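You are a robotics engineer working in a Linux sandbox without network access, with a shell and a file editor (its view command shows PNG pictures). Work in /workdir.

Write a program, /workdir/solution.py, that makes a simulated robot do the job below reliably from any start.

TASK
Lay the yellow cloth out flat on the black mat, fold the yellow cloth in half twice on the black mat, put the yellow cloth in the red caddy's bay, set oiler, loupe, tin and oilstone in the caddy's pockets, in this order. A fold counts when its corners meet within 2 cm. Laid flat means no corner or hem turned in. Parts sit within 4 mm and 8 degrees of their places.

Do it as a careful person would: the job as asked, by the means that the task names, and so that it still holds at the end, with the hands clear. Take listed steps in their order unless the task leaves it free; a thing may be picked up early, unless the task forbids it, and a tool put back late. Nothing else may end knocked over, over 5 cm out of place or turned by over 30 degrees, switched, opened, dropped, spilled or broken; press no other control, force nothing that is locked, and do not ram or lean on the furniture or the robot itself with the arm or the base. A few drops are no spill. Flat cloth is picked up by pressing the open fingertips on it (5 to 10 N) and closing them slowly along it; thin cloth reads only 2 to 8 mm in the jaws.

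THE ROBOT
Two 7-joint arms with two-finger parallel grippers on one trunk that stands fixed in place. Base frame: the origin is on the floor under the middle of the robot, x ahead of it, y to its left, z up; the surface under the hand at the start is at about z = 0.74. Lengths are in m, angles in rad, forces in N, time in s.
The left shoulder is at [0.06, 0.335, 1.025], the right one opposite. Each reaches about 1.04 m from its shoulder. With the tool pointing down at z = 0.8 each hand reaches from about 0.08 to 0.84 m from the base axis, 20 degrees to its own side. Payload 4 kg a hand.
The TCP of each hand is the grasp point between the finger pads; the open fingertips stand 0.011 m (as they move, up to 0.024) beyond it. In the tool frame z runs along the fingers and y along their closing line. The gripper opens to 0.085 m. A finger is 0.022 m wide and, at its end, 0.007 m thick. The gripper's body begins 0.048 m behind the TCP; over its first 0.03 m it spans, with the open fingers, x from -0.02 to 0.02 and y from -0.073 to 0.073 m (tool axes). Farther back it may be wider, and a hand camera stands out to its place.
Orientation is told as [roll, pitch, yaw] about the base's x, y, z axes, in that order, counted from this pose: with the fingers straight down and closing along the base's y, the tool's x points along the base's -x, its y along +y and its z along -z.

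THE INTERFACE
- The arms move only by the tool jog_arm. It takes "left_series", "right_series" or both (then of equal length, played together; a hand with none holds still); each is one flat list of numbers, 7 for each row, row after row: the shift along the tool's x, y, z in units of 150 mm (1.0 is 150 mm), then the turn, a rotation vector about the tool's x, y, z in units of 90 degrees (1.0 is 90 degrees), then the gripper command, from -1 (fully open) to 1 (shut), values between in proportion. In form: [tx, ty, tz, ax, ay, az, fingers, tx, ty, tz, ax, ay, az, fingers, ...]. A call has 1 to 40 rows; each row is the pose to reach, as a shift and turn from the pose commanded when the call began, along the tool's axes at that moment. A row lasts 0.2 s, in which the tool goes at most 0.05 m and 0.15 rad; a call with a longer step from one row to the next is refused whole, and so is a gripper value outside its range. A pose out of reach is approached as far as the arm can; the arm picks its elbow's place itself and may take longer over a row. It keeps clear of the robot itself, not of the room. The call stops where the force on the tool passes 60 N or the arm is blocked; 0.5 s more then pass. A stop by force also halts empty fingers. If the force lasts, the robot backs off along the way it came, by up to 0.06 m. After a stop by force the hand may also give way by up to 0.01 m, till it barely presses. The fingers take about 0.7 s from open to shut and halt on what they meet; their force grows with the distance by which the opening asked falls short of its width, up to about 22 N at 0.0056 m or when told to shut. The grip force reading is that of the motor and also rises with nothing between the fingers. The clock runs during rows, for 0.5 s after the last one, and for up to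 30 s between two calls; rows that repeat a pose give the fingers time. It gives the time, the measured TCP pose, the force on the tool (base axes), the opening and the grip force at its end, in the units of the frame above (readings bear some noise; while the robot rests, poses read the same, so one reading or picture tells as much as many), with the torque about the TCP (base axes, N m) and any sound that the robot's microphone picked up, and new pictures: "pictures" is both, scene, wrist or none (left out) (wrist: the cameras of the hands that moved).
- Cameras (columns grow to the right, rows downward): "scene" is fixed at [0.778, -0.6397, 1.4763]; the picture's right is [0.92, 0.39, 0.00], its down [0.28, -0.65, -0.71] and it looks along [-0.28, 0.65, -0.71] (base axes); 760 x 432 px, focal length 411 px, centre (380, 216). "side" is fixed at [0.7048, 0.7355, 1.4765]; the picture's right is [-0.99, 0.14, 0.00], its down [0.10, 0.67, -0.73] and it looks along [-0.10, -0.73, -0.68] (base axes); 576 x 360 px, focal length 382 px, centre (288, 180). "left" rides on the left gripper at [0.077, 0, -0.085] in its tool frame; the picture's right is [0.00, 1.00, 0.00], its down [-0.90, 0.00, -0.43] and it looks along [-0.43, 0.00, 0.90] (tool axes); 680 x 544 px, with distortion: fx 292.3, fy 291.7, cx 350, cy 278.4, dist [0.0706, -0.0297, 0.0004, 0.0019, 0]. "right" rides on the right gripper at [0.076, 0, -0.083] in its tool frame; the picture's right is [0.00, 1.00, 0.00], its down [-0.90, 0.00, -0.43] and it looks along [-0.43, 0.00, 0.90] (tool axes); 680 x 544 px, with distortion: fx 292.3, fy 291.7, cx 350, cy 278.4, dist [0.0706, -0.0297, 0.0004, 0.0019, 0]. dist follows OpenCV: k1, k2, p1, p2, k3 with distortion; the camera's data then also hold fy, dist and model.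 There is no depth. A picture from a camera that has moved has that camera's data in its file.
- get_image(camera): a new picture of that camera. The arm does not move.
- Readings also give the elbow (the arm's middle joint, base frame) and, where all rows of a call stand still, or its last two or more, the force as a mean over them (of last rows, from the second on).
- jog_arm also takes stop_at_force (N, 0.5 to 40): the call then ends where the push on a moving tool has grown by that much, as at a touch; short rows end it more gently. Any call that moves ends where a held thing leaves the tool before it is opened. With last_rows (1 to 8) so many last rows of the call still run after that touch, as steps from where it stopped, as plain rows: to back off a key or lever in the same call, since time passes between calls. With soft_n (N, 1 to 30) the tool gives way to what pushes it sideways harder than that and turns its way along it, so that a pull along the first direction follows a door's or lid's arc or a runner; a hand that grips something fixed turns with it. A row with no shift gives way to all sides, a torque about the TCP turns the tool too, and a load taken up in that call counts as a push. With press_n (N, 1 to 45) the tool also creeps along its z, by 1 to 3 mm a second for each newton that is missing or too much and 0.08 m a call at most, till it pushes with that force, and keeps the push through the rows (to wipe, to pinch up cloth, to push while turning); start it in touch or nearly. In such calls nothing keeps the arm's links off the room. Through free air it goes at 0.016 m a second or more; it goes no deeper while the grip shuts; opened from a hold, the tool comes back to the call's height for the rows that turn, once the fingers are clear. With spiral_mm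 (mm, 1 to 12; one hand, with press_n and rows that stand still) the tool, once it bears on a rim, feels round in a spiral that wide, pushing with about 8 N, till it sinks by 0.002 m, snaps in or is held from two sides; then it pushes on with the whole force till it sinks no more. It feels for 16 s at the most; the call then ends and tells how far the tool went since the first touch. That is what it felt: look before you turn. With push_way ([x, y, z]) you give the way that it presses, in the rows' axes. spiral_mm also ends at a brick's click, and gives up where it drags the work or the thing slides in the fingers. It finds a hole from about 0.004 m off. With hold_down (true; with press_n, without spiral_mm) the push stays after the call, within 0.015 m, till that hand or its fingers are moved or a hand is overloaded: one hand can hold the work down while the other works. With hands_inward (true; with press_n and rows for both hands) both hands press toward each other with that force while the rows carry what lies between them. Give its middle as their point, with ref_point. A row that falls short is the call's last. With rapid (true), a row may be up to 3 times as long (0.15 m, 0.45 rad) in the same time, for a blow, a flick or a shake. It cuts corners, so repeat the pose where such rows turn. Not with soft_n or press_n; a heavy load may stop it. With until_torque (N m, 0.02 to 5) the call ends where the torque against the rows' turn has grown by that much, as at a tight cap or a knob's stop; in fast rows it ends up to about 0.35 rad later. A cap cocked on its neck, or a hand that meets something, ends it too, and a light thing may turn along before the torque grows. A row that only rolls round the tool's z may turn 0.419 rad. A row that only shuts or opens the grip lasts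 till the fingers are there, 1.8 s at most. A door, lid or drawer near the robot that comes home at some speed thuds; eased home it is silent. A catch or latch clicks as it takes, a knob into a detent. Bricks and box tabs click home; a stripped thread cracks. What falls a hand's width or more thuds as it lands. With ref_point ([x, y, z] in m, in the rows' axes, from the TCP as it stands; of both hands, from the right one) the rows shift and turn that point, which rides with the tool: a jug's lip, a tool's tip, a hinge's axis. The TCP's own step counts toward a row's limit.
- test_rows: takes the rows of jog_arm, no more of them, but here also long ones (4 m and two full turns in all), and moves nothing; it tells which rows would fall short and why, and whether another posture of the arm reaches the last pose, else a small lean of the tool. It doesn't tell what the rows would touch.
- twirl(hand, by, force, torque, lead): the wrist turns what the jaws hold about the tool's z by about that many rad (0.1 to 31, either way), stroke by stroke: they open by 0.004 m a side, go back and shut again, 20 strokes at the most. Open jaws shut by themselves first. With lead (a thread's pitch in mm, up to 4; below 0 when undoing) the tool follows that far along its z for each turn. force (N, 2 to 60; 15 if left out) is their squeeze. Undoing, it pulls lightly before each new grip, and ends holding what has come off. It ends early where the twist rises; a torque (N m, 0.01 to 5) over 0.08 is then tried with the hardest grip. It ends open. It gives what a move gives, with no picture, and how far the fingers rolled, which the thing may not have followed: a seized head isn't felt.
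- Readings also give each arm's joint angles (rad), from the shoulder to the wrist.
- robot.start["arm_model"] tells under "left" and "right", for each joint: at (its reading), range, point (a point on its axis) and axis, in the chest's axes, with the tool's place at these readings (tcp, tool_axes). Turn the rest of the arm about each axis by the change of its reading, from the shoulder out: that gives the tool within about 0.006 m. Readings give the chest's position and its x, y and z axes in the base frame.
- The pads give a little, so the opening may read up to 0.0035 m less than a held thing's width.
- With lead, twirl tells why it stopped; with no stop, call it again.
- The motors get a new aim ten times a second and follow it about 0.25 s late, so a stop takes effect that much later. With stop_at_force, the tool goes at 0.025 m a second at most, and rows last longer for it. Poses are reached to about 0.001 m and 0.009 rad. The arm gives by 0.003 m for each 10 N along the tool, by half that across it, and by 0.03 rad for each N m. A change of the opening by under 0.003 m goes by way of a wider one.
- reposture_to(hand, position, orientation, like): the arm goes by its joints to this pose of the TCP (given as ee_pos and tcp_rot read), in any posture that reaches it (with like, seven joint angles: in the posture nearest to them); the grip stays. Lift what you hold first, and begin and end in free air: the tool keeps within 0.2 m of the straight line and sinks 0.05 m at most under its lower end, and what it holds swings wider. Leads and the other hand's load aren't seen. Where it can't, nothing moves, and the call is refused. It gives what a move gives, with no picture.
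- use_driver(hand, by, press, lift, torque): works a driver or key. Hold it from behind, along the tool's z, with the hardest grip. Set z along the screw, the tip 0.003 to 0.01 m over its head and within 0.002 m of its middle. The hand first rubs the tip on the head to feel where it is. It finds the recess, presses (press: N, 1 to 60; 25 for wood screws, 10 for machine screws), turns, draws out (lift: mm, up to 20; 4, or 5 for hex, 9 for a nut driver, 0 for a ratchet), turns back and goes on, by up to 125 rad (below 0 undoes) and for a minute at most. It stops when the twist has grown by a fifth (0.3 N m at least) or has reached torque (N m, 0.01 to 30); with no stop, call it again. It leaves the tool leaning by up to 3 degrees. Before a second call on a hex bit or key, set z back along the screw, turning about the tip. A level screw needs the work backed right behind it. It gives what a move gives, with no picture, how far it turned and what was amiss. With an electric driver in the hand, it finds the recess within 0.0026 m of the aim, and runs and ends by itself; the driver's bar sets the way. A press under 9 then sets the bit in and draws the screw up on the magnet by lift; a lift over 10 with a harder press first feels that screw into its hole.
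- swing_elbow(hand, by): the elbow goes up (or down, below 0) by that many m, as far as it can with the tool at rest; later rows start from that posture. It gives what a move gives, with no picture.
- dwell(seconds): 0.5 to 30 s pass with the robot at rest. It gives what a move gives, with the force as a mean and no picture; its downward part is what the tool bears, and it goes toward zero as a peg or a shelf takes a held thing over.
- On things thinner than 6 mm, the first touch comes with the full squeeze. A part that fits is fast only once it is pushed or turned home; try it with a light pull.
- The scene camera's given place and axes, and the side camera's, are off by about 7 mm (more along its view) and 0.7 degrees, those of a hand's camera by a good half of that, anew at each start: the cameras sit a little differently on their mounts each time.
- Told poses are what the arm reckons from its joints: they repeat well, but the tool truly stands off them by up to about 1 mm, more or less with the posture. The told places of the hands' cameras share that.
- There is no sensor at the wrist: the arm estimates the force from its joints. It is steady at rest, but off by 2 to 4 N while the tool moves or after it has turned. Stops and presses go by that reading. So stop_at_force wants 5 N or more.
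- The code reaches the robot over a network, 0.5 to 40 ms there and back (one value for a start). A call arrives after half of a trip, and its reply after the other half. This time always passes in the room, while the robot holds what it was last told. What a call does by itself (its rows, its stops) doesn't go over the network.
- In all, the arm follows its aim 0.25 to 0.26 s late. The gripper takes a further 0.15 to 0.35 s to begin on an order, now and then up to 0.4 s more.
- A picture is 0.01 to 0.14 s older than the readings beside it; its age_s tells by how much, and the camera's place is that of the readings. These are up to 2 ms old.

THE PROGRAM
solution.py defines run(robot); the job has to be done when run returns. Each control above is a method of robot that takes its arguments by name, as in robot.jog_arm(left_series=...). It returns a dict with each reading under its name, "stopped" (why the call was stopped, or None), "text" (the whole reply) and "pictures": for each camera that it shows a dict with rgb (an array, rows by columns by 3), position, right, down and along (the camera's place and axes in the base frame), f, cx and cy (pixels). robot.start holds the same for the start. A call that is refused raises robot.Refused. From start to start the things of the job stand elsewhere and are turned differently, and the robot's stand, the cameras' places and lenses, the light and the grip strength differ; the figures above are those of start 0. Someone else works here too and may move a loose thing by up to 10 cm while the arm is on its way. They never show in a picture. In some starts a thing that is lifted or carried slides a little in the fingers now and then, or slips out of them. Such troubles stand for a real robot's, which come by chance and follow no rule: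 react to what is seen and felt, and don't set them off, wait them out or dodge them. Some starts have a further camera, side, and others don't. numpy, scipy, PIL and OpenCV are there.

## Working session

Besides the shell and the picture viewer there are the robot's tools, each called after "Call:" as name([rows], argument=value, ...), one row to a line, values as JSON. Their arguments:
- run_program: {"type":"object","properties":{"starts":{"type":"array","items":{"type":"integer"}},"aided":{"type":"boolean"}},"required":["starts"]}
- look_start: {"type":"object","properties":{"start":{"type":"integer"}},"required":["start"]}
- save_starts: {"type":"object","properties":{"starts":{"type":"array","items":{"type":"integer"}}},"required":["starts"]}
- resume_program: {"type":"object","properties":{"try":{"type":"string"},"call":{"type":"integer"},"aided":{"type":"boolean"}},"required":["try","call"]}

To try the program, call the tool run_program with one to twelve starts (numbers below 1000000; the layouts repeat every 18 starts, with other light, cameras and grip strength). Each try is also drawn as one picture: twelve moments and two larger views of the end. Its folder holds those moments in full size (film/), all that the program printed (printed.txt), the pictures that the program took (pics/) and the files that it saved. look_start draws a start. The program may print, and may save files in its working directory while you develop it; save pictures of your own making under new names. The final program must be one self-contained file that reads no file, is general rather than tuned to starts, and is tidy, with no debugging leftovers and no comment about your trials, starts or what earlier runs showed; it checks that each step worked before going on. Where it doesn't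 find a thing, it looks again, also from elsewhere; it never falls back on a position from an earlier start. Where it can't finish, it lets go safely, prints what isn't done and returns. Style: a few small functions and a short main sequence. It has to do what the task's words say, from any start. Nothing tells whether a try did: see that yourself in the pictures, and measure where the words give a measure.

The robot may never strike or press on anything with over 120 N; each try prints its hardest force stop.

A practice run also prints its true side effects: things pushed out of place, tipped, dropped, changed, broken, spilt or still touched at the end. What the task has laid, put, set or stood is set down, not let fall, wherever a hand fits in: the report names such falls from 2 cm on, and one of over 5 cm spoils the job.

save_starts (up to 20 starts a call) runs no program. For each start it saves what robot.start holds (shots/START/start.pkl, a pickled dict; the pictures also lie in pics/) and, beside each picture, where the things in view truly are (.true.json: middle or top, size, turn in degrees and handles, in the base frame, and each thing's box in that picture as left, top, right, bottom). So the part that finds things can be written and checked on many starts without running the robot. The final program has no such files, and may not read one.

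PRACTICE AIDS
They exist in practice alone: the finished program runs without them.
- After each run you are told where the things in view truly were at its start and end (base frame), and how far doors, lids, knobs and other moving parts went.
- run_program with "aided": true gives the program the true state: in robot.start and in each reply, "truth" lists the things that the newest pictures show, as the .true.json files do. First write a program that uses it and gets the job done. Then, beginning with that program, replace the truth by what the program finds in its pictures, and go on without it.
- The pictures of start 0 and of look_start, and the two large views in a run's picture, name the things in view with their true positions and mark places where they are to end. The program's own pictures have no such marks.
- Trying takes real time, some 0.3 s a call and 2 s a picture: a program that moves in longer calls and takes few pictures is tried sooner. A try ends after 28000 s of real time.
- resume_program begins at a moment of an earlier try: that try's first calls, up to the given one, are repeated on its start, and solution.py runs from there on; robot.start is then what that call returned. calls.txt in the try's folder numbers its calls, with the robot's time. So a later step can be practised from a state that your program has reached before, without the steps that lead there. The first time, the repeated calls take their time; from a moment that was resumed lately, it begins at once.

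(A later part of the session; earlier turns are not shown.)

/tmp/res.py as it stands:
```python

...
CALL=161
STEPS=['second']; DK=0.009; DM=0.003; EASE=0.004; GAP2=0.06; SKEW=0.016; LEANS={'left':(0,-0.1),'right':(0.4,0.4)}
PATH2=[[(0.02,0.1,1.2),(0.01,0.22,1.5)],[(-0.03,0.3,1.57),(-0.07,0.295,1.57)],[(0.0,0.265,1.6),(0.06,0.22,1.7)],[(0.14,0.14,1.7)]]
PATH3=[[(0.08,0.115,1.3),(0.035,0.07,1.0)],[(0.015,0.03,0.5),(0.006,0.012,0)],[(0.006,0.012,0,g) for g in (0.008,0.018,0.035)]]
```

```bash
cd /workdir; cat dev/c_vision.py; cat dev/dbg.py; cat dev/mk.sh dev/show.sh dev/res.py dev/last.sh
```

```text
# ---------------------------------------------------------------- pictures

class View:
    """A picture with its camera; `mount` corrects the camera's turn and place in its own axes."""

    def __init__(self, data, mount=None):
        mount = np.zeros(6) if mount is None else mount
        told = Rotation.from_matrix(np.array([data["right"], data["down"], data["along"]], float).T)
        self.data = data
        self.rgb = np.asarray(data["rgb"])
        self.axes = (told * Rotation.from_rotvec(mount[:3])).as_matrix()
        self.eye = np.asarray(data["position"], float) + told.apply(mount[3:])
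        self.focal = np.array([data["f"], data.get("fy", data["f"])])
        self.centre = np.array([data["cx"], data["cy"]]) - 0.5
        self.dist = np.asarray(data.get("dist", np.zeros(5)), float)

    def pixels(self, points):
        local = (np.asarray(points) - self.eye) @ self.axes
        x, y = np.moveaxis(local[..., :2] / np.maximum(local[..., 2:], 1e-3), -1, 0)
        k1, k2, p1, p2, k3 = self.dist
        r2 = np.minimum(x * x + y * y, 2.6)
        gain = 1 + r2 * (k1 + r2 * (k2 + r2 * k3))
        bent = np.stack([x * gain + p2 * r2, y * gain + p1 * r2], -1)
        bent += np.stack([x, y], -1) * np.clip(2 * (p1 * y + p2 * x), -0.1, 0.1)[..., None]
        return bent * self.focal + self.centre

    def ground(self, pixels, z):
        """Where the rays through these pixels meet the level z."""
        bent = (np.asarray(pixels, float).reshape(-1, 1, 2) - self.centre) / self.focal
        rays = at_height(cv2.undistortPoints(bent, np.eye(3), self.dist)[:, 0], 1.0) @ self.axes.T
        return self.eye[:2] + rays[:, :2] * ((z - self.eye[2]) / rays[:, 2])[:, None]

    def sample(self, points, image=None):
        """The picture's values at a two-dimensional array of points; zero outside the picture."""
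        image = self.rgb if image is None else image
        where = np.clip(self.pixels(points), -9, 9999).astype(np.float32)
        return cv2.remap(image.astype(np.float32), where, None, cv2.INTER_LINEAR)


class Plan:
    """A square grid on a level plane, to see pictures as from straight above."""

    def __init__(self, middle, half, z, step):
        self.origin, self.step = np.asarray(middle[:2]) - half, step
        ticks = np.arange(int(2 * half / step) + 1) * step
        self.points = at_height(np.stack(np.meshgrid(ticks, ticks), -1) + self.origin, z)

    def outlines(self, mask):
        """The outlines of the mask's patches, largest first, counter-clockwise, in metres."""
        found = cv2.findContours(mask.astype(np.uint8), cv2.RETR_LIST, cv2.CHAIN_APPROX_NONE)[0]
        found = sorted((c for c in found if cv2.contourArea(c, True) < -8), key=cv2.contourArea, reverse=True)
        return [c[::-1, 0] * self.step + self.origin for c in found]


def area(outline):
    return cv2.contourArea(np.float32(outline))


def box_of(outline):
    """The smallest rectangle round an outline: its frame and its two sides."""
    middle, sides, angle = cv2.minAreaRect(np.float32(outline))
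    return np.array([*middle, np.radians(angle)]), np.array(sides)


def hue_mask(rgb, low, high, saturation, value=25):
    hue, sat, val = np.moveaxis(cv2.cvtColor(np.float32(rgb), cv2.COLOR_RGB2HSV), -1, 0)
    return ((hue - low) % 360 < high - low) & (sat > saturation) & (val > value)


def viewpoint(hand, target, distance, twist=0.0, slant=0.0):
    """A pose from which the hand's camera sees the target clear of the fingers."""
    way = outward(hand, target)
    for lean in np.arange(slant, 1.2, 0.03):
        p = pose(target, MAT_Z, way + twist, FULL_GAP, lean * direction(way))
        p[:3] -= tool_axes(p) @ [0.077 - 0.12 * distance, 0, distance - 0.085]
        if reachable(hand, p):
            break
    return p


def look(rig, hand, target, distance, twist=0.0):
    """A picture of the target from this hand, the other hand standing back."""
    rig.travel({hand: viewpoint(hand, target[:2], distance, twist), other(hand): aside(other(hand), target)})
    return rig.picture(hand)


def aside(hand, target):
    """A waiting pose between the target and the hand's rest, clear of the other hand and of its view."""
    side = 1 if hand == "left" else -1
    place = np.array([0.45, side * max(side * target[1] + 0.36, 0.05)])
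    return pose(place, 1.0, outward(hand, place), FULL_GAP)


# ---------------------------------------------------------------- the mat

def spot_mat(view):
    """The rough frame of the dark square in a picture, or None."""
    plan = Plan((0.6, 0.0), 1.0, MAT_Z, 0.005)
    light = cv2.GaussianBlur(view.sample(plan.points).max(-1), (0, 0), 0.8)
    best, best_fill = None, 0.8
    for level in range(30, 150, 8):
        dark = cv2.morphologyEx(np.uint8((light < level) & (light > 0)), cv2.MORPH_OPEN, np.ones((7, 7)))
        for outline in plan.outlines(dark)[:6]:
            frame, sides = box_of(outline)
            fill = area(outline) / sides.prod() - np.abs(sides - MAT_SIDE).max()
            if np.abs(sides - MAT_SIDE).max() < 0.03 and fill > best_fill:
                best, best_fill = np.array([*frame[:2], wrap(frame[2], np.pi / 2)]), fill
    return best


def steepest(values, blur):
    """For each row of samples, the fractional index of its steepest rise, and that rise."""
    rise = ndimage.gaussian_filter1d(values, blur, axis=1, order=1, mode="nearest")
    rows, best = np.arange(len(rise)), rise[:, 1:-1].argmax(1) + 1
    before, peak, after = (rise[rows, best + k] for k in (-1, 0, 1))
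    return best + np.clip((after - before) / (4 * peak - 2 * before - 2 * after + 1e-9), -0.5, 0.5), peak


def mat_edge_pixels(view, mat, span):
    """For each side of the mat, the pixels where dark turns to light within `span` of it."""
    across = MAT_SIDE / 2 + np.arange(-span, span, 0.0005)
    along = np.linspace(-0.47, 0.47, 40) * MAT_SIDE
    sides = []
    for side in range(4):
        frame = mat + [0, 0, side * np.pi / 2]
        values = view.sample(at_height(from_frame(frame, np.stack(np.meshgrid(across, along), -1)), MAT_Z))[..., 1]
        edge = np.stack([across[0] + 0.0005 * steepest(values, 4)[0], along], 1)
        pixels = view.pixels(at_height(from_frame(frame, edge), MAT_Z))
        clear = (values.min(1) > 3) & (values[:, -3:].sum(1) > 1.4 * values[:, :3].sum(1))
        sides.append(pixels[clear & (pixels[:, 1] < FINGER_ROW)])
    return sides


def fit_mount(views, mat):
    """The camera's mount correction and the mat's frame that agree best with all views of the mat."""
    def misfit(x):
        errors = [x[:3] * 0.05, x[3:6] * 0.08]
        for view, sides in zip(views, edges):
            view = View(view.data, x[:6])
            for side, pixels in enumerate(sides):
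                frame = x[6:] + [0, 0, side * np.pi / 2]
                z = TABLE_Z if to_frame(frame, view.eye[:2])[0] > MAT_SIDE / 2 else MAT_Z
                if len(pixels):
                    errors.append(to_frame(frame, view.ground(pixels, z))[:, 0] - MAT_SIDE / 2)
        return np.concatenate(errors) * 1000

    x = np.concatenate([np.zeros(6), mat])
    for span in (0.035, 0.015, 0.01, 0.01):
        edges = [mat_edge_pixels(View(view.data, x[:6]), x[6:], span) for view in views]
        fit = least_squares(misfit, x, loss="cauchy", f_scale=span * 80, x_scale=0.01)
        x = fit.x
    dbg("mount", np.round(x, 4).tolist(), len(fit.fun), np.median(np.abs(fit.fun)).round(2))  #DBG
    if np.sum(np.abs(fit.fun) < 1) < 60 * len(views):
        raise Failure("the mat's edges could not be measured")
    return x[:6], x[6:]


def find_mat(rig):
    """Turn the cameras outward and look for the mat, from further places if need be."""
    views = [View(data) for data in rig.robot.start["pictures"].values()]
    rig.move({hand: [rig.pose(hand) * [1, 1, 1, 0.6, 1, 1, 1]] for hand in HANDS})
    rig.travel({hand: rest_pose(hand) for hand in HANDS})
    for hand, y in ((None, 0), ("scene", 0), ("left", 0.2), ("right", -0.2), ("left", 0.5), ("right", -0.5)):
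        if hand:
            views = [look(rig, hand, (0.68, y), 0.6) if hand in HANDS else rig.picture(hand)]
        for view in views:
            mat = spot_mat(view)
            if mat is not None:
                return mat
    raise Failure("the black mat was not found")


def calibrate(rig, mat):
    """Learn how each hand's camera sits from views of the mat; gives the mat's exact frame."""
    for hand in HANDS:
        turn = np.sign(rig.pose(hand)[3] - outward(hand, mat))
        views = [look(rig, hand, mat[:2] + shift, distance, twist * turn) for shift, distance, twist in
                 (((0, 0), 0.46, 1.5), ((-0.02, 0.14), 0.55, 0), ((-0.02, -0.14), 0.42, 0), ((0, 0), 0.46, -1.5))]
        nearer = spot_mat(views[1])
        rig.mount[hand], mat = fit_mount(views, mat if nearer is None else nearer)
    return mat


import time as _time, pickle as _pickle
_T0 = _time.time(); TRUTH = {}; LAST = []; _N = [0, 0]
def dbg(*a):
    with open("log.txt", "a") as f: print(*a, file=f)
def dbg_truth(reply):
    _N[0] += 1
    for t in reply.get("truth") or []: TRUTH[t["name"]] = t
def dbg_call(rig, rows, first, options):
    s = rig.state; dbg_truth(s)
    out = f"  #{_N[0]} t={s['time']:.1f} real={_time.time()-_T0:.0f} {options or ''}"
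    for h, poses in rows.items():
        goal = poses[first:first + 40][-1]; p = rig.pose(h)
        miss = np.linalg.norm(goal[:3] - p[:3])
        out += f" | {h[0]} {np.round(p[:6], 3).tolist()} gap={s[h+'_finger_gap']} F={s[h+'_ft_force']}"
        if miss > 0.006 and not options: out += f" MISS {miss:.3f} q={s[h+'_joint angles']}"
    extra = [l for l in s["text"].split("\n") if not l.startswith(("left", "right", "chest", "time"))]
    dbg(out, *extra)
def dbg_cloth(tag, view, mat, outline=None, marks=()):
    plan = Plan(mat[:2] - [0.03, 0], 0.27, MAT_Z, 0.00125)
    im = np.ascontiguousarray(view.sample(plan.points).astype(np.uint8)[..., ::-1])
    px = lambda p: tuple(int(round(v)) for v in (np.asarray(p[:2]) - plan.origin) / plan.step)
    c = TRUTH.get("yellow cloth")
    if c:
        for k, col in zip(c["own_corners"], ((0, 0, 255), (0, 255, 0), (255, 0, 255), (255, 255, 0))): cv2.circle(im, px(k), 4, col, 1)
        dbg("CLOTH", tag, c["own_corners"], c["lies_open"], c["top_z"], "hems", np.linalg.norm(np.array(c["own_corners"]) - np.roll(c["own_corners"], -1, 0), axis=1).round(3).tolist(), {k: v for k, v in c.items() if k not in ("own_corners", "lies_open", "top_z", "name", "box", "corners", "centre")})
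    for m in marks: cv2.drawMarker(im, px(m), (255, 60, 0), cv2.MARKER_CROSS, 9, 1)
    im = np.ascontiguousarray(im.transpose(1, 0, 2)[::-1, ::-1])
    cv2.putText(im, f"{tag} #{_N[0]}" + (f" a={openness(outline):.3f}" if outline is not None else ""), (4, im.shape[0] - 6), 0, 0.55, (255, 255, 255), 1)
    _N[1] += 1
    cv2.imwrite(f"d{_N[1]:02d}.jpg", im)
    _pickle.dump(dict(tag=tag, call=_N[0], outline=outline, mat=mat, truth=c, marks=marks), open(f"d{_N[1]:02d}.pkl", "wb"))

def true_obstacles():
    out = []
    for n, r in (("black loupe", .024), ("small oiler", .024), ("marking blue tin", .03), ("orange oilstone", .04)):
        if n in TRUTH:
            c = TRUTH[n]["centre"]
            out += [[c[0], c[1], z, r] for z in ((0.76, 0.8, 0.84) if "oiler" in n else (c[2],))]
    return np.array(out)

def guarded(main):
    def run(robot):
        try: main(robot)
        except Exception:
            import traceback; dbg("EXC", traceback.format_exc())
    return run

def resumed(robot):
    rig = Rig(robot); dbg_truth(robot.start); _N[0] = CALL
    rig.mount = {h: np.array(m) for h, m in zip(HANDS, MOUNTS)}
    return rig, np.array(MAT)
#!/bin/bash
# mk.sh main.py : debug build
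cd /workdir; cat dev/a_head.py dev/b_motion.py dev/c_vision.py dev/d_cloth.py $(ls dev/e_parts.py 2>/dev/null) dev/dbg.py "$@" > solution.py; python3 dev/lint.py solution.py; date
#!/bin/bash
cd /workdir; dev/last.sh ${1:-200}; R=$(ls -d runs/* | tail -1); python3 dev/mont.py /tmp/m.png ${2:-4} ${3:-330} $(ls $R/[cdp][0-9]*.jpg | awk -F/ '{print substr($NF,2) " " $0}' | sort -n | cut -d' ' -f2)
import sys,re
# res.py TRY CALL : constants for a resumed run -> /tmp/res.py
L=open(f'/workdir/runs/{sys.argv[1]}/log.txt').read()
m=[eval(x)[:6] for x in re.findall(r'^mount (\[.*?\])',L,re.M)]
open('/tmp/res.py','w').write(f"\nMOUNTS={m}\nMAT={re.search(r'^mat (.*?])',L,re.M)[1]}\nCALL={sys.argv[2]}\n"+'\n'.join(sys.argv[3:])+'\n')
#!/bin/bash
# short report of the newest run
cd /workdir; R=$(ls -d runs/* | tail -1)
grep -E "^(CLOTH|HELD|PINCH|SLIP|EXC|[A-Za-z]*Error|  File|Failure)|press_n|stopped" $R/log.txt | sed -E 's/real=[0-9]+//; s/ \{\}$//' | cut -c1-${1:-230}
```

```bash
cd /workdir; cat dev/d_cloth.py
```

```text
# ---------------------------------------------------------------- seeing the cloth

def resampled(outline, step=0.002):
    closed = ndimage.gaussian_filter1d(outline, 1.5, axis=0, mode="wrap")
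    closed = np.vstack([closed, closed[:1]])
    run = np.concatenate([[0], np.cumsum(np.linalg.norm(np.diff(closed, axis=0), axis=1))])
    ticks = np.arange(0, run[-1], step)
    return np.stack([np.interp(ticks, run, closed[:, k]) for k in (0, 1)], 1)


def cloth_outline(view, near, half=0.4, step=0.001):
    """The outline of the broadest yellow patch, a point every 2 mm, or None."""
    plan = Plan(near, half, MAT_Z + 0.002, step)
    mask = np.uint8(view.sample(plan.points, hue_mask(view.rgb, 33, 68, 0.4, 45)) > 0.5)
    broad = cv2.distanceTransform(mask, cv2.DIST_L2, 3) * step
    if broad.max() < 0.016:
        return None
    labels = cv2.connectedComponents(mask)[1]
    return resampled(plan.outlines(labels == labels.flat[broad.argmax()])[0])


def look_at_cloth(rig, near, hand=None):
    view = look(rig, hand or nearest_hand(near), near, 0.46)
    outline = cloth_outline(view, near)
    LAST[:] = [view, np.r_[near[:2], 0], outline]  #DBG
    return outline


def openness(outline):
    return area(outline) / HEMS.prod()


def depth_in(outline, point):
    return cv2.pointPolygonTest(np.float32(outline), tuple(map(float, point)), True)


def on_mat(mat, outline, margin=0.004):
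    return np.abs(to_frame(mat, outline)).max() < MAT_SIDE / 2 - margin


def corners_of(outline):
    """The four corners of a roughly oblong outline: near right, far right, far left, near left."""
    frame = box_of(outline)[0]
    local = to_frame([*frame[:2], wrap(frame[2], np.pi / 2)], outline)
    return outline[np.argmax(local @ np.array([[-1, 1, 1, -1], [-1, -1, 1, 1]]), axis=0)]


def misshape(outline, shapes):
    """By how much the outline's sides, corner to corner, differ from the nearest of these oblongs."""
    corners = corners_of(outline)
    sides = np.linalg.norm(corners - np.roll(corners, -1, 0), axis=1) + 0.004
    return min(np.abs(sides - np.tile(shape, 2)[::way]).max() for shape in shapes for way in (1, -1))


def lies_flat(mat, outline):
    dbg("FLAT?", round(openness(outline), 3), round(misshape(outline, [HEMS]), 4), on_mat(mat, outline))  #DBG
    return on_mat(mat, outline) and openness(outline) > 0.96 and misshape(outline, [HEMS]) < 0.009


class Tip:
    """A point of the cloth's outline, with the outline's inner angle there and the way inward."""

    def __init__(self, outline, index, arm=14):
        self.outline, self.index = outline, index % len(outline)
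        self.point = outline[self.index]
        start = bearing(outline[(index + arm) % len(outline)] - self.point)
        self.angle = (bearing(outline[self.index - arm] - self.point) - start) % (2 * np.pi)
        self.inward = start + self.angle / 2

    def spot(self, heading, gap):
        """The nearest place at which both open fingertips are on the cloth."""
        finger = leftward(direction(heading)) * (gap / 2 + 0.002)
        for depth, swerve in itertools.product(np.arange(0.016, 0.038, 0.002), (0, -0.2, 0.2, -0.4, 0.4)):
            spot = self.point + depth * direction(self.inward + swerve)
            if min(depth_in(self.outline, spot + side * finger) for side in (-1, 1)) > 0.003:
                return spot
        return self.point + 0.02 * direction(self.inward)


def tips_of(outline, widest=2.5):
    tips = [Tip(outline, index) for index in range(len(outline))]
    least = ndimage.minimum_filter1d([tip.angle for tip in tips], 21, mode="wrap")
    return [tip for tip, angle in zip(tips, least) if tip.angle == angle < widest]


def hem_doubt(first, second):
    """How little the outline from one tip on to the next looks like a whole hem with two clean corners."""
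    run = np.roll(first.outline, -first.index, 0)[:(second.index - first.index) % len(first.outline)]
    chord = second.point - first.point
    bulge = np.abs((run - first.point) @ leftward(unit(chord))).max()
    length = np.linalg.norm(chord) + 0.004
    misfit = max(HEMS[0] - length, 0) / 0.02 + max(length - HEMS[1], 0) / 0.006
    skew = sum(max((tip.angle - 1.65) / 0.3, (1.45 - tip.angle) / 0.6, 0) ** 2 for tip in (first, second))
    return misfit ** 2 + (bulge / 0.014) ** 2 + skew


def pairs_to_try(outline, held):
    """Pairs of tips to lift the cloth by, best first: likely hems, then tips that lie far apart."""
    ranked = []
    for first, second in itertools.permutations(tips_of(outline), 2):
        length = np.linalg.norm(first.point - second.point)
        again = all(any(np.linalg.norm(tip.point - xy) < 0.06 for xy in held) for tip in (first, second))
        doubt = hem_doubt(first, second) + again * (20 if openness(outline) < 0.65 else 3) + 8 * (len(held) == 1)
        if doubt < (9 if openness(outline) < 0.75 else 20):
            ranked.append((doubt - 20, True, (first, second)))
        if first.angle < second.angle and length > 0.19:
            cost = 20 - 30 * length + 20 * again + max(first.angle, 1.6) + max(second.angle, 1.6)
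            if length < 0.35:
                ranked.append((cost, False, (first, second)))
            elif second.angle > 1.15:
                # Held on its diagonal, the cloth would fold with one free corner hiding the other.
                beside = [Tip(outline, second.index + step) for step in (-38, 38)]
                ranked += [(cost + abs(tip.angle - np.pi), False, (first, tip)) for tip in beside]
    return sorted(ranked, key=lambda entry: entry[0])


# ---------------------------------------------------------------- handling the cloth

# The cloth is lifted to `hang` plus `over`, turned by `turn`, and drawn down over `run` along `way` to `end`.
Lay = namedtuple("Lay", "end way run hang turn over", defaults=[0.0])


def finger_reach(gap):
    """How far the fingertips stand beyond the TCP."""
    return 0.025 - 2.4 * max(gap - 0.012, 0) ** 2


def tips_at(p):
    return p[:3] + finger_reach(p[6]) * tool_axes(p)[:, 2]


def tips_pose(xy, z, heading, gap, lean):
    """The pose with the fingertips at xy and their lowest edge at z."""
    p = pose(xy, z, heading, gap, lean)
    axes = tool_axes(p)
    p[:3] -= finger_reach(gap) * axes[:, 2]
    p[2] += np.abs(axes[2, :2]) @ [0.011, 0.007 + gap / 2]
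    return p


def on_tips(hand, xy, z, heading, gap, way=None, lean=(0.0, 0.0)):
    """The same, with as much added lean, outward or along `way`, as reach requires."""
    way = direction(outward(hand, xy)) if way is None else way
    for more in np.arange(0, 1.5, 0.02):
        p = tips_pose(xy, z, heading, gap, lean + more * way)
        if reachable(hand, p):
            break
    return p


def level_pinch(hand, xy, heading, gap, turn=0.0):
    """A pose with both fingertips level on the cloth, the wrist free to turn on by `turn`."""
    out = outward(hand, xy)
    twist = wrap(heading - out, np.pi)
    way = direction(out + twist)
    p = on_tips(hand, xy, MAT_Z, out + wrap(twist + turn / 2, np.pi) - turn / 2, gap, way)
    return on_tips(hand, xy + way * min(0.04 * np.linalg.norm(p[4:6]), 0.008), MAT_Z, p[3], gap, way)


def tip_pinch(hand, tip, gap, turn=0.0):
    """A pose to pinch across a tip, turned off that as little as reach allows."""
    out = outward(hand, tip.point)
    for heading in out + wrap(tip.inward - out, np.pi) * np.linspace(1, 0, 11):
        p = level_pinch(hand, tip.spot(heading, gap), heading, gap, turn)
        if np.linalg.norm(p[4:6]) < 0.55:
            break
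    return p


def feasible(stations, obstacles):
    """Whether the hands can take each of these sets of poses, clear of each other and of the things about."""
    for poses in stations:
        for hand, p in poses.items():
            too_flat = p[2] < MAT_Z + 0.06 and np.linalg.norm(p[4:6]) > MAX_LEAN
            if too_flat or not reachable(hand, p) or clearance(body(hand, p), obstacles) < 0.003:
                return False
        if len(poses) == 2 and arms_apart(poses) < 0.008:
            return False
    return True


def carry(rig, stations, **options):
    return rig.move({hand: [poses[hand] for poses in stations] for hand in stations[0]}, **options)


def raised(poses, dz, gap=None):
    return {hand: changed(p, dz=dz, gap=gap) if dz < 0.04 else leaned(hand, changed(p, dz=dz, gap=gap))
            for hand, p in poses.items()}


def middle_of(poses):
    return np.mean([tips_at(p)[:2] for p in poses.values()], axis=0)


def moved(poses, place, turn, height):
    """The poses shifted and turned as one, so that the middle of their fingertips is at this place."""
    return {hand: on_tips(hand, from_frame([*place, turn], tips_at(p)[:2] - middle_of(poses)),
                          MAT_Z + height, p[3] + turn, p[6]) for hand, p in poses.items()}


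def lay_stations(poses, lay):
    """The way up until the cloth hangs free, and the slanting way down that draws it out."""
    start, top = lay.end - lay.run * lay.way, lay.hang + lay.over
    up = [moved(poses, middle_of(poses), 0, part * top) for part in (0.5, 1)]
    up += [moved(poses, start + part * (middle_of(poses) - start), (1 - part) * lay.turn, top) for part in (0.5, 0)]
    down = [moved(poses, start + part * lay.run * lay.way, lay.turn, height * lay.hang + 0.003)
            for part, height in ((0, 1), (0.33, 0.76), (0.9, 0.1), (1, 0))]
    return up, down


def can_lay(poses, lay, obstacles):
    return feasible([poses, raised(poses, 0.12)], obstacles) and feasible(sum(lay_stations(poses, lay), []), obstacles)


def holding(rig, hands):
    return [hand for hand in hands if 0.0005 < rig.gap(hand) < 0.016]


def touch_down(rig, poses):
    """Bring the open fingertips down to the cloth; false if they meet something under it."""
    rig.travel({**{other(hand): aside(other(hand), p) for hand, p in poses.items()}, **raised(poses, 0.12)})
    carry(rig, [raised(poses, 0.055)], speed=0.12)
    return carry(rig, [raised(poses, dz) for dz in (0.03, 0.006)], stop_at_force=10)


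def shut_along(rig, creep, force=9):
    """Press the fingertips down and shut them slowly, each hand going along with the cloth that it gathers."""
    rows, count = {}, int(max(map(rig.gap, creep)) / 0.0035) + 2
    for hand, way in creep.items():
        gap = rig.gap(hand)
        rows[hand] = [changed(rig.pose(hand), finger_reach(step) - finger_reach(gap), (gap - step) / 2 * way, step)
                      for step in np.pad(np.linspace(gap, 0, count), 2, "edge")]
    return rig.play(rows, press_n=force)


def rise(rig, hands, *heights, gap=None, **options):
    return carry(rig, [raised({hand: rig.pose(hand) for hand in hands}, dz, gap) for dz in heights], **options)


def pinch(rig, poses, creep=None):
    """Press the open fingertips on the cloth, shut them along it and lift a little; true if all hands hold it."""
    if touch_down(rig, poses):
        any(shut_along(rig, creep or dict.fromkeys(poses, np.zeros(2))) for _ in range(4))
        if len(holding(rig, poses)) == len(poses):
            rise(rig, poses, 0.022, gap=0, speed=0.04)
            if len(holding(rig, poses)) == len(poses):
                return True
    dbg("PINCH FAILED")  #DBG
    let_go(rig, poses)
    return False


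def let_go(rig, hands):
    """Open and rise; gives the places of the fingertips."""
    poses = {hand: rig.pose(hand) for hand in hands}
    gap = max([PINCH_GAP] + [rig.gap(hand) + 0.008 for hand in hands if rig.grip[hand] == 0])
    carry(rig, [raised(poses, 0, gap)])
    carry(rig, [raised(poses, dz, gap) for dz in (0.015, 0.035, 0.12)])
    return [tips_at(p)[:2] for p in poses.values()]


def lay_out(rig, mat, hands, lay):
    """Lay the held cloth down and let go; a hand that is left holding it alone trails it over the mat."""
    up, down = lay_stations({hand: rig.pose(hand) for hand in hands}, lay)
    speed = 0.04 + 0.45 * lay.hang
    if not (carry(rig, up, speed=speed, hold=3) and carry(rig, down, speed=speed)):
        dbg("SLIP", rig.state["stopped"])  #DBG
        left = holding(rig, hands)
        if len(hands) == 2 and len(left) == 1:
            rig.go(other(left[0]), aside(other(left[0]), mat))
            return lay_out(rig, mat, left, trail(mat, left[0], rig.pose(left[0])))
    return let_go(rig, hands)


# ---------------------------------------------------------------- spreading

def side_of(mat):
    """1 if the mat lies to the left, else -1."""
    return 1 if nearest_hand(mat) == "left" else -1


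def trail(mat, hand, p):
    """A one-handed lay along the mat's diagonal."""
    way = direction(mat[2] + side_of(mat) * np.pi / 4)
    way, run = (way, 0.44) if hand == nearest_hand(mat) else (-way, 0.25)
    end = mat[:2] + 0.18 * way
    return Lay(end, way, run, 0.39, outward(hand, end) - p[3], 0.12)


def plan_drape(mat, tips, is_hem, gap, obstacles):
    """Pinch poses at two tips and the lay that is to follow, or None if the hands cannot do it."""
    plans = []
    for left, right in (tips, tips[::-1]):
        line = left.point - right.point
        if is_hem:
            body_beyond = (left.outline.mean(0) - right.point) @ leftward(line) < 0
            way, run = direction(mat[2]) * (-1 if body_beyond else 1), 0.335
            end = from_frame(mat, [-0.165 if body_beyond else 0.14, -0.025 * side_of(mat)])
        else:
            way, run = direction(mat[2] - side_of(mat) * np.pi / 4), 0.29
            end = mat[:2] + 0.04 * way
        across = bearing(leftward(way)) % np.pi
        poses = {hand: tip_pinch(hand, tip, gap, wrap(across - bearing(line))) for hand, tip in zip(HANDS, (left, right))}
        lay = Lay(end, way, run, 0.305, wrap(across - bearing(tips_at(poses["left"]) - tips_at(poses["right"]))))
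        if abs(lay.turn) < 2.2 and can_lay(poses, lay, obstacles):
            plans.append((max(np.linalg.norm(p[4:6]) for p in poses.values()) + 0.1 * abs(lay.turn), poses, lay))
    return min(plans, key=lambda plan: plan[0])[1:] if plans else None


def spread_hands(rig, by):
    line = unit(rig.pose("left")[:2] - rig.pose("right")[:2])
    return {hand: leaned(hand, changed(rig.pose(hand), shift=side * by / 2 * line)) for hand, side in zip(HANDS, (1, -1))}


def pull_taut(rig, most, obstacles):
    """Move the hands apart until the cloth between them pulls, then ease off."""
    for part in (1, 0.6, 0.2):
        if feasible([spread_hands(rig, part * most)], obstacles):
            carry(rig, [spread_hands(rig, part * most)], speed=0.01, stop_at_force=5)
            break
    carry(rig, [spread_hands(rig, -0.004)])
    dbg("TAUT", most, np.linalg.norm(rig.pose("left")[:2] - rig.pose("right")[:2]))  #DBG


def drape(rig, mat, outline, held, gap, obstacles):
    """Let the cloth hang between both hands and lay it out; gives where they let go, None without a fit pair of tips."""
    for cost, is_hem, tips in pairs_to_try(outline, held)[:10]:
        plan = plan_drape(mat, tips, is_hem, gap, obstacles)
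        dbg("PAIR", round(cost, 2), is_hem, [(np.round(t.point, 3).tolist(), round(t.angle, 2)) for t in tips], plan is not None)  #DBG
        if plan:
            dbg_cloth(f"{'hem' if is_hem else 'far'} {cost:.1f}", *LAST, [tips_at(p) for p in plan[0].values()])  #DBG
            if not pinch(rig, plan[0]):
                return []
            length = np.linalg.norm(tips[0].point - tips[1].point)
            pull_taut(rig, np.clip((0.3 if is_hem else 0.39) - length, 0.005, 0.08), obstacles)
            return lay_out(rig, mat, HANDS, plan[1]) if len(holding(rig, HANDS)) == 2 else let_go(rig, HANDS)
    return None


def shake_out(rig, mat, outline, held, gap, obstacles, skip=0):
    """Let the cloth hang from one hand by an outlying tip and trail it over the mat."""
    away = np.mean(held or outline, axis=0)
    plans = []
    for hand in (nearest_hand(mat), other(nearest_hand(mat))):
        for tip in sorted(tips_of(outline, np.pi), key=lambda tip: 0.04 * tip.angle - np.linalg.norm(tip.point - away)):
            poses = {hand: tip_pinch(hand, tip, gap)}
            if feasible([poses], obstacles + [0, 0, 0, 0.008]):
                plans.append((hand, poses))
    if not plans:
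        raise Failure("no hand can get at the cloth")
    hand, poses = plans[skip % len(plans)]
    dbg_cloth("one", *LAST, [tips_at(poses[hand])])  #DBG
    return lay_out(rig, mat, [hand], trail(mat, hand, poses[hand])) if pinch(rig, poses) else []


def smooth(rig, mat, outline, way, obstacles):
    """Draw the cloth over the mat by its near (-1) or far (1) corners, which pulls the wrinkles out."""
    corners = corners_of(outline)
    leading = corners[[3, 0] if way < 0 else [2, 1]]
    spots = [corner + 0.036 * unit(corners.mean(0) - corner) for corner in leading]
    poses = {hand: on_tips(hand, spot, MAT_Z, outward(hand, spot), 0.02) for hand, spot in zip(HANDS, spots)}
    turn = wrap(mat[2] + np.pi / 2 - bearing(leading[0] - leading[1]))
    dbg_cloth(f"drag {way}", *LAST, spots)  #DBG
    for reach in ((-0.158, -0.145, -0.13) if way < 0 else (0.14, 0.12, 0.1)):
        ends = moved(poses, from_frame(mat, [reach, -0.025 * side_of(mat)]), turn, 0.0)
        if feasible([poses, ends], obstacles):
            if touch_down(rig, poses):
                carry(rig, [raised(poses, -0.0005)], speed=0.02, hold=1)
                halfway = moved(poses, (middle_of(poses) + middle_of(ends)) / 2, turn / 2, 0.0)
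                carry(rig, [raised(halfway, -0.0005), raised(ends, -0.0005)], speed=0.05)
            carry(rig, [raised({hand: rig.pose(hand) for hand in HANDS}, dz) for dz in (0.02, 0.12)])
            return


def spread(rig, mat, near):
    """Work the cloth until it lies flat on the near part of the mat; gives its outline."""
    held, drags, misses, stalls = [], 0, 0, 0
    for _ in range(14):
        outline = look_at_cloth(rig, near)
        obstacles = true_obstacles()
        nearer_half = to_frame(mat, box_of(outline)[0][:2])[0] < -0.015
        if lies_flat(mat, outline) and nearer_half:
            return outline
        square_on = abs(wrap(box_of(outline)[0][2] - mat[2], np.pi / 2)) < 0.3
        if openness(outline) > 0.84 and square_on and drags < (2 if nearer_half else 3):
            smooth(rig, mat, outline, 1 if nearer_half else -1, obstacles)
            held, drags = [], drags + 1
            continue
        gap = PINCH_GAP + 0.007 * (misses % 3)
        stalls = stalls + 1 if len(held) == 2 and openness(outline) < 0.58 and not misses else stalls * (len(held) == 2)
        ends = drape(rig, mat, outline, held, gap, obstacles) if on_mat(mat, outline.mean(0)) and stalls < 3 else None
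        if ends is None:
            ends = shake_out(rig, mat, outline, held, gap, obstacles, misses)
        held, drags, misses = ends or held, 0, 0 if ends else misses + 1
        near = mat if ends else near
    raise Failure("the cloth could not be laid flat")


# ---------------------------------------------------------------- folding

def fold_once(rig, mat, outline, obstacles):
    """Pinch the middles of the side hems, so that the halves hang together, and lay them down."""
    corners = corners_of(outline)
    middles = corners[2:].mean(0), corners[:2].mean(0)
    line = unit(middles[0] - middles[1])
    poses = {}
    for hand, middle, side in zip(HANDS, middles, (1, -1)):
        spot = middle - side * (0.016 - depth_in(outline, middle)) * line
        poses[hand] = level_pinch(hand, spot, bearing(line), 0.055)
    lay = Lay(from_frame(mat, [0.0, -0.025 * side_of(mat)]), direction(mat[2]), 0.19, 0.145,
              wrap(mat[2] + np.pi / 2 - bearing(line)))
    dbg_cloth(f"fold1 {can_lay(poses, lay, obstacles)}", *LAST, [tips_at(p) for p in poses.values()])  #DBG
    return can_lay(poses, lay, obstacles) and pinch(rig, poses) and lay_out(rig, mat, HANDS, lay)


def fold_again(rig, mat, outline, obstacles):
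    """Pinch the strip across its middle, so that its ends hang together, and lay it down."""
    corners, hand = corners_of(outline), nearest_hand(mat)
    across = bearing(corners[2:].mean(0) - corners[:2].mean(0)) - np.pi / 2
    poses = {hand: level_pinch(hand, corners.mean(0), across, 0.07)}
    lay = Lay(from_frame(mat, [-0.06, 0.03]), leftward(direction(mat[2])), 0.2, 0.16, wrap(mat[2] - across))
    dbg_cloth(f"fold2 {misshape(outline, [HEMS * [0.5, 1], HEMS * [1, 0.5]]):.3f}", *LAST, [tips_at(p) for p in poses.values()])  #DBG
    return can_lay(poses, lay, obstacles) and pinch(rig, poses) and lay_out(rig, mat, [hand], lay)


def stow(rig, mat, outline, bay, obstacles):
    """Take the folded cloth by its four corners together and lay it in the bay."""
    corners = corners_of(outline)
    inward = bearing(corners[2] - corners[0])
    way = -direction(bay[2] + np.pi / 4)
    poses = {"right": level_pinch("right", corners[0] + 0.034 * direction(inward), inward, 0.04)}
    lay = Lay(bay[:2] + 0.072 * way, way, 0.22, 0.195, wrap(bearing(-way) - inward), 0.03)
    dbg_cloth(f"stow {misshape(outline, [HEMS / 2]):.3f}", *LAST, [tips_at(p) for p in poses.values()])  #DBG
    return can_lay(poses, lay, obstacles) and pinch(rig, poses) and lay_out(rig, mat, ["right"], lay)
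```

```bash
cd /workdir; cat dev/x_common.py; echo ------; cat dev/e13.py; echo -----; cat dev/e19.py; echo ----; cat /tmp/p2.txt; cat /tmp/res.py; cat dev/e7.py; ls runs
```

```text
def probe(rig, tag):
    v = rig.picture("scene")
    c = np.array(TRUTH["yellow cloth"]["own_corners"]); t = np.mean([tips_at(rig.pose(h)) for h in HANDS if rig.grip[h] == 0] or [[0, 0, 0]], 0)
    dbg("HELD", tag, "tip", np.round(t * 1000 - [0, 0, 743]).astype(int).tolist(), np.round((c - [t[0], t[1], MAT_Z]) * 1000).astype(int).tolist(), "spread", int(1000 * np.linalg.norm(c[:, None] - c, axis=2).max()))
    if not t.any(): return
    u = v.pixels(t * [1, 1, 0.5] + [0, 0.03, 0.37]).astype(int)
    _N[1] += 1
    cv2.imwrite(f"p{_N[1]:02d}.jpg", v.rgb[max(u[1] - 55, 0):u[1] + 55, u[0] - 55:u[0] + 55, ::-1], [1, 98])

def path(rig, poses, way, PATH, side=0):
    for seg in PATH:
        rig.move({hand: [on_tips(hand, tips_at(p)[:2] + x * way + (s[0] if s else 0) * leftward(way), MAT_Z + h, p[3], 0, lean=lean * way) for x, h, lean, *s in seg] for hand, p in poses.items()}, speed=0.1)
        probe(rig, str(seg[-1]))
    let_go(rig, list(poses))


def wrist_pic(rig, hand):
    v = rig.picture(hand); _N[1] += 1; cv2.imwrite(f"c{_N[1]:02d}.jpg", v.rgb[130:470, 180:520, ::-1], [1, 95])

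def corner_pinch(hand, corner, inward, lean=0.0, depth=0.013, gap=0.07):
    out = outward(hand, corner)
    heading = out + wrap(bearing(inward) - out, np.pi)
    way = direction(heading)
    p = on_tips(hand, corner + depth * inward, MAT_Z, heading, gap, way, lean * way)
    return on_tips(hand, corner + depth * inward + way * min(0.04 * np.linalg.norm(p[4:6]), 0.008), MAT_Z, heading, gap, way, lean * way)

from scipy.optimize import minimize
def arranged(wishes, obstacles, room=0.03):
    def poses(x, more=0):
        return {h: tips_pose(w[0], w[1], w[2], max(w[3], more), w[4] + l) for (h, w), l in zip(wishes.items(), x.reshape(-1, 2))}
    def slack(x):
        ps = poses(x, room)
        return np.array([arms_apart(ps) - 0.01] + [v for h, p in ps.items() for v in (ARM_REACH - 0.002 - np.linalg.norm(arm_joints(h, p)[1] - SHOULDER[h]), clearance(body(h, p), obstacles) - 0.005)]) * 10
    x0 = np.zeros(4)
    r = minimize(lambda x: x @ x, x0, constraints={"type": "ineq", "fun": slack}, method="SLSQP", options={"maxiter": 25, "ftol": 1e-4})
    if min(w[1] for w in wishes.values()) < MAT_Z + 0.03: dbg("HELD arranged", [np.round(p[4:6], 2).tolist() for p in poses(r.x).values()], slack(r.x).min().round(3))
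    return poses(r.x)

def result(rig, mat, tag="end"):
    rig.picture("scene"); N = np.array(TRUTH["yellow cloth"]["centre"][:2])
    v = look(rig, nearest_hand(N), N, 0.3)
    plan = Plan(N, 0.12 if TRUTH["yellow cloth"]["lies_open"] < 0.4 else 0.18, MAT_Z + 0.006, 0.0005)
    im = np.ascontiguousarray(v.sample(plan.points).astype(np.uint8)[..., ::-1])
    for k, col in zip(TRUTH["yellow cloth"]["own_corners"], ((0, 0, 255), (0, 255, 0), (255, 0, 255), (255, 255, 0))):
        cv2.circle(im, tuple(int(round(x)) for x in (v.ground(v.pixels(np.array(k)), MAT_Z + 0.006)[0] - plan.origin) / plan.step), 5, col, 1)
    _N[1] += 1; cv2.imwrite(f"c{_N[1]:02d}.jpg", im.transpose(1, 0, 2)[::-1, ::-1], [1, 95])
    probe(rig, f"{tag} open {TRUTH['yellow cloth']['lies_open']} top {TRUTH['yellow cloth']['top_z']}")
------

def path2(rig, poses, way, PATH):
    for seg in PATH:
        st = [{hand: on_tips(hand, tips_at(p)[:2] + x * way, MAT_Z + h, p[3], 0, way * np.sign(way @ direction(outward(hand, p))), lean=p[4:6] + lean * way) for hand, p in poses.items()} for x, h, lean in seg]
        dbg("HELD apart", [round(arms_apart(s), 3) for s in st], [np.round(p[4:6], 2).tolist() for p in st[-1].values()])
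        carry(rig, st, speed=0.1)
        probe(rig, str(seg[-1]))
    let_go(rig, list(poses))

def first(rig, mat):
    o = look_at_cloth(rig, mat); c = corners_of(o)
    middles = c[2:].mean(0), c[:2].mean(0)
    line = unit(middles[0] - middles[1]); way = -leftward(line)
    poses = {hand: level_pinch(hand, middle - side * (0.012 - depth_in(o, middle)) * line + BIAS1 * way, bearing(line), 0.04) for hand, middle, side in zip(HANDS, middles, (1, -1))}
    assert pinch(rig, poses)
    path(rig, poses, way, [[(0.06, 0.13, 0.2), (0.085, 0.14, 0.3, 0.04), (0.07, 0.135, 0.3, 0.04), (-0.04, 0.097, 0.4, 0.04), (-0.135, 0.014, 0.4, 0.04)]])

def second(rig, mat):
    o = look_at_cloth(rig, mat); c = corners_of(o)
    way = unit(c[2:].mean(0) - c[:2].mean(0)); across = -leftward(way)
    O = c[[0, 3]].mean(0); O = O - depth_in(o, O) * across + BIAS2 * way
    N = c[[1, 2]].mean(0); N = N + depth_in(o, N) * across + BIAS2 * way
    poses = {"left": tips_pose(N - INN * across, MAT_Z, bearing(across), GAP2, -LN * across),
             "right": tips_pose(O + INO * across, MAT_Z, bearing(across), GAP2, LO * across)}
    dbg("HELD feasible", arms_apart(poses), [reachable(h, p) for h, p in poses.items()])
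    dbg_cloth("half", *LAST, [tips_at(p) for p in poses.values()])
    if PULL:
        p = {"right": tips_pose(O + 0.06 * across, MAT_Z, bearing(across), GAP2, 0.3 * across)}
        touch_down(rig, p)
        q = rig.pose("right")
        rig.play({"right": [changed(q, shift=-PULL * t * across) for t in (0, 0, 0, 0, 0.25, 0.5, 0.75, 1, 1)]}, press_n=5)
        rise(rig, ["right"], 0.02, 0.12); probe(rig, "pulled")
    assert pinch(rig, poses); probe(rig, "pinched")
    path2(rig, poses, way, PATH2)

def third(rig, mat):
    o = look_at_cloth(rig, mat, "right"); c = corners_of(o)
    way = unit(c[2:].mean(0) - c[:2].mean(0)); m = c[:2].mean(0); m = m - depth_in(o, m) * way
    poses = {"right": level_pinch("right", m + IN3 * way, bearing(way) - TURN3, GAP3)}
    dbg_cloth("quarter", *LAST, [tips_at(poses["right"])])
    assert pinch(rig, poses, {"right": way * CREEP3})
    bay = np.array(TRUTH["red caddy's bay"]["top"][:2]); way = np.array([0, 1.0]); d = bay - tips_at(poses["right"])[:2]
    path(rig, poses, way, [[(float(d[1] + x), h, l, float(-d[0])) for x, h, l in seg] for seg in PATH3])
    look_at_cloth(rig, bay, "right"); dbg_cloth("end", *LAST)

@guarded
def run(robot):
    rig, mat = resumed(robot)
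    for step in STEPS: globals()[step](rig, mat)
-----

def second(rig, mat):
    o = look_at_cloth(rig, mat); c = corners_of(o)
    way = unit(c[2:].mean(0) - c[:2].mean(0)); across = -leftward(way)
    poses = {"left": corner_pinch("left", c[1], unit(way - across), 0, DK, GAP2), "right": corner_pinch("right", c[0], unit(way + across), 0.6, DM, GAP2)}
    assert pinch(rig, poses, {'left': -across * EASE / GAP2, 'right': across * EASE / GAP2})
    probe(rig, "pinched")
    now = {h: rig.pose(h) for h in HANDS}
    dbg("HELD corners", np.round(c * 1000).tolist(), [np.round(tips_at(p) * 1000).tolist() for p in now.values()])
    ends = {"right": c[3] - SHORT[1] * way + OUT[1] * across, "left": c[2] - SHORT[0] * way + OUT[0] * across}
    tight = ((ends["left"] - ends["right"]) - (tips_at(now["left"]) - tips_at(now["right"]))[:2]) @ across + 0.002
    def st(t, h, gaps=(0, 0), out=0, wipe=0):
        to = {"left": ends["left"] - (1 - out) * tight * across, "right": ends["right"] + wipe * way}
        return arranged({hand: ((1 - t) * tips_at(p)[:2] + t * to[hand], MAT_Z + h, p[3], gap, (1 - t) * p[4:6] + t * np.array(LEANS[hand]))
                         for (hand, p), gap in zip(now.items(), gaps)}, true_obstacles())
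    for seg in PATH2:
        carry(rig, [st(*s) for s in seg], speed=0.07); probe(rig, str(seg[-1]))
        dbg("HELD F", rig.state["left_ft_force"], rig.state["right_ft_force"])
        if seg[-1][1] < 0.025: wrist_pic(rig, "right")
    rise(rig, HANDS, 0.02, 0.039); rise(rig, HANDS, 0.039)
    result(rig, mat)

@guarded
def run(robot):
    rig, mat = resumed(robot)
    for step in STEPS: globals()[step](rig, mat)
----
STEPS=['first','second','third']
BIAS1=0.007; BIAS2=0.004; INN=0.008; INO=0.015; GAP2=0.042; LN=0.17; LO=0.7
PATH2=[]
for l in (0,0.2):
    PATH2+=[[(0.06,0.145,l)], [(-0.06,0.104,l),(-0.165,0.012,l)]]
IN3=0.016; TURN3=np.pi/2; GAP3=0.05; CREEP3=1
PATH3=[[(0.13,0.07,0.3)],[(0.02,0.06,0.3)],[(-0.07,0.012,0.3)]]

MOUNTS=[[-0.0028, 0.0083, 0.0125, -0.0038, 0.0004, 0.0075], [-0.011, -0.0022, -0.0013, -0.0016, -0.0038, -0.0001]]
MAT=[0.6701787518057013, 0.09686381686772831, 0.0032871062758450414]
CALL=161
STEPS=['second']; DK=0.009; DM=0.003; EASE=0.004; GAP2=0.06; SKEW=0.016; LEANS={'left':(0,-0.1),'right':(0.4,0.4)}
PATH2=[[(0.02,0.1,1.2),(0.01,0.22,1.5)],[(-0.03,0.3,1.57),(-0.07,0.295,1.57)],[(0.0,0.265,1.6),(0.06,0.22,1.7)],[(0.14,0.14,1.7)]]
PATH3=[[(0.08,0.115,1.3),(0.035,0.07,1.0)],[(0.015,0.03,0.5),(0.006,0.012,0)],[(0.006,0.012,0,g) for g in (0.008,0.018,0.035)]]

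def run(robot):
    rig = Rig(robot); dbg_truth(robot.start); _N[0] = 0
    mat = calibrate(rig, find_mat(rig))
    dbg("mat", mat.tolist(), TRUTH["black mat"])
    look(rig, "right", mat[:2] + [-0.15, -0.36], 0.5)
    heap = np.array(TRUTH["yellow cloth"]["centre"][:2])
    o = spread(rig, mat, heap)
    fold_once(rig, mat, o, true_obstacles())
    fold_again(rig, mat, look_at_cloth(rig, mat), true_obstacles())
    bay = np.r_[TRUTH["red caddy's bay"]["top"][:2], 0]
    stow(rig, mat, look_at_cloth(rig, mat), bay, true_obstacles())
    look_at_cloth(rig, bay, "right"); dbg_cloth("end", *LAST)
    look(rig, "right", mat[:2] + [-0.25, -0.36], 0.42)
    look(rig, "right", bay[:2] + [-0.1, 0], 0.26)
002_start0
003_start0
003_start13
003_start7
004_start0
004_start1
004_start12
004_start2
004_start4
004_start6
004_start8
004_start9
005_start0
005_start12
005_start13
005_start3
005_start4
005_start6
005_start8
005_start9
006_start8
007_start8
008_start8
009_start0
009_start1
009_start10
009_start12
009_start2
009_start3
009_start4
009_start5
009_start6
009_start7
009_start8
009_start9
010_start0
010_start1
010_start12
010_start2
010_start3
010_start4
010_start5
010_start6
010_start8
010_start9
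011_start1
012_start1
013_start1
014_start1
015_start1
016_start1
017_start1
018_start1
019_start1
020_start1
021_start1
022_start1
023_start1
024_start1
025_start1
026_start1
027_start1
028_start1
029_start1
030_start1
031_start1
032_start1
033_start1
034_start1
035_start1
036_start1
037_start1
038_start1
039_start1
```

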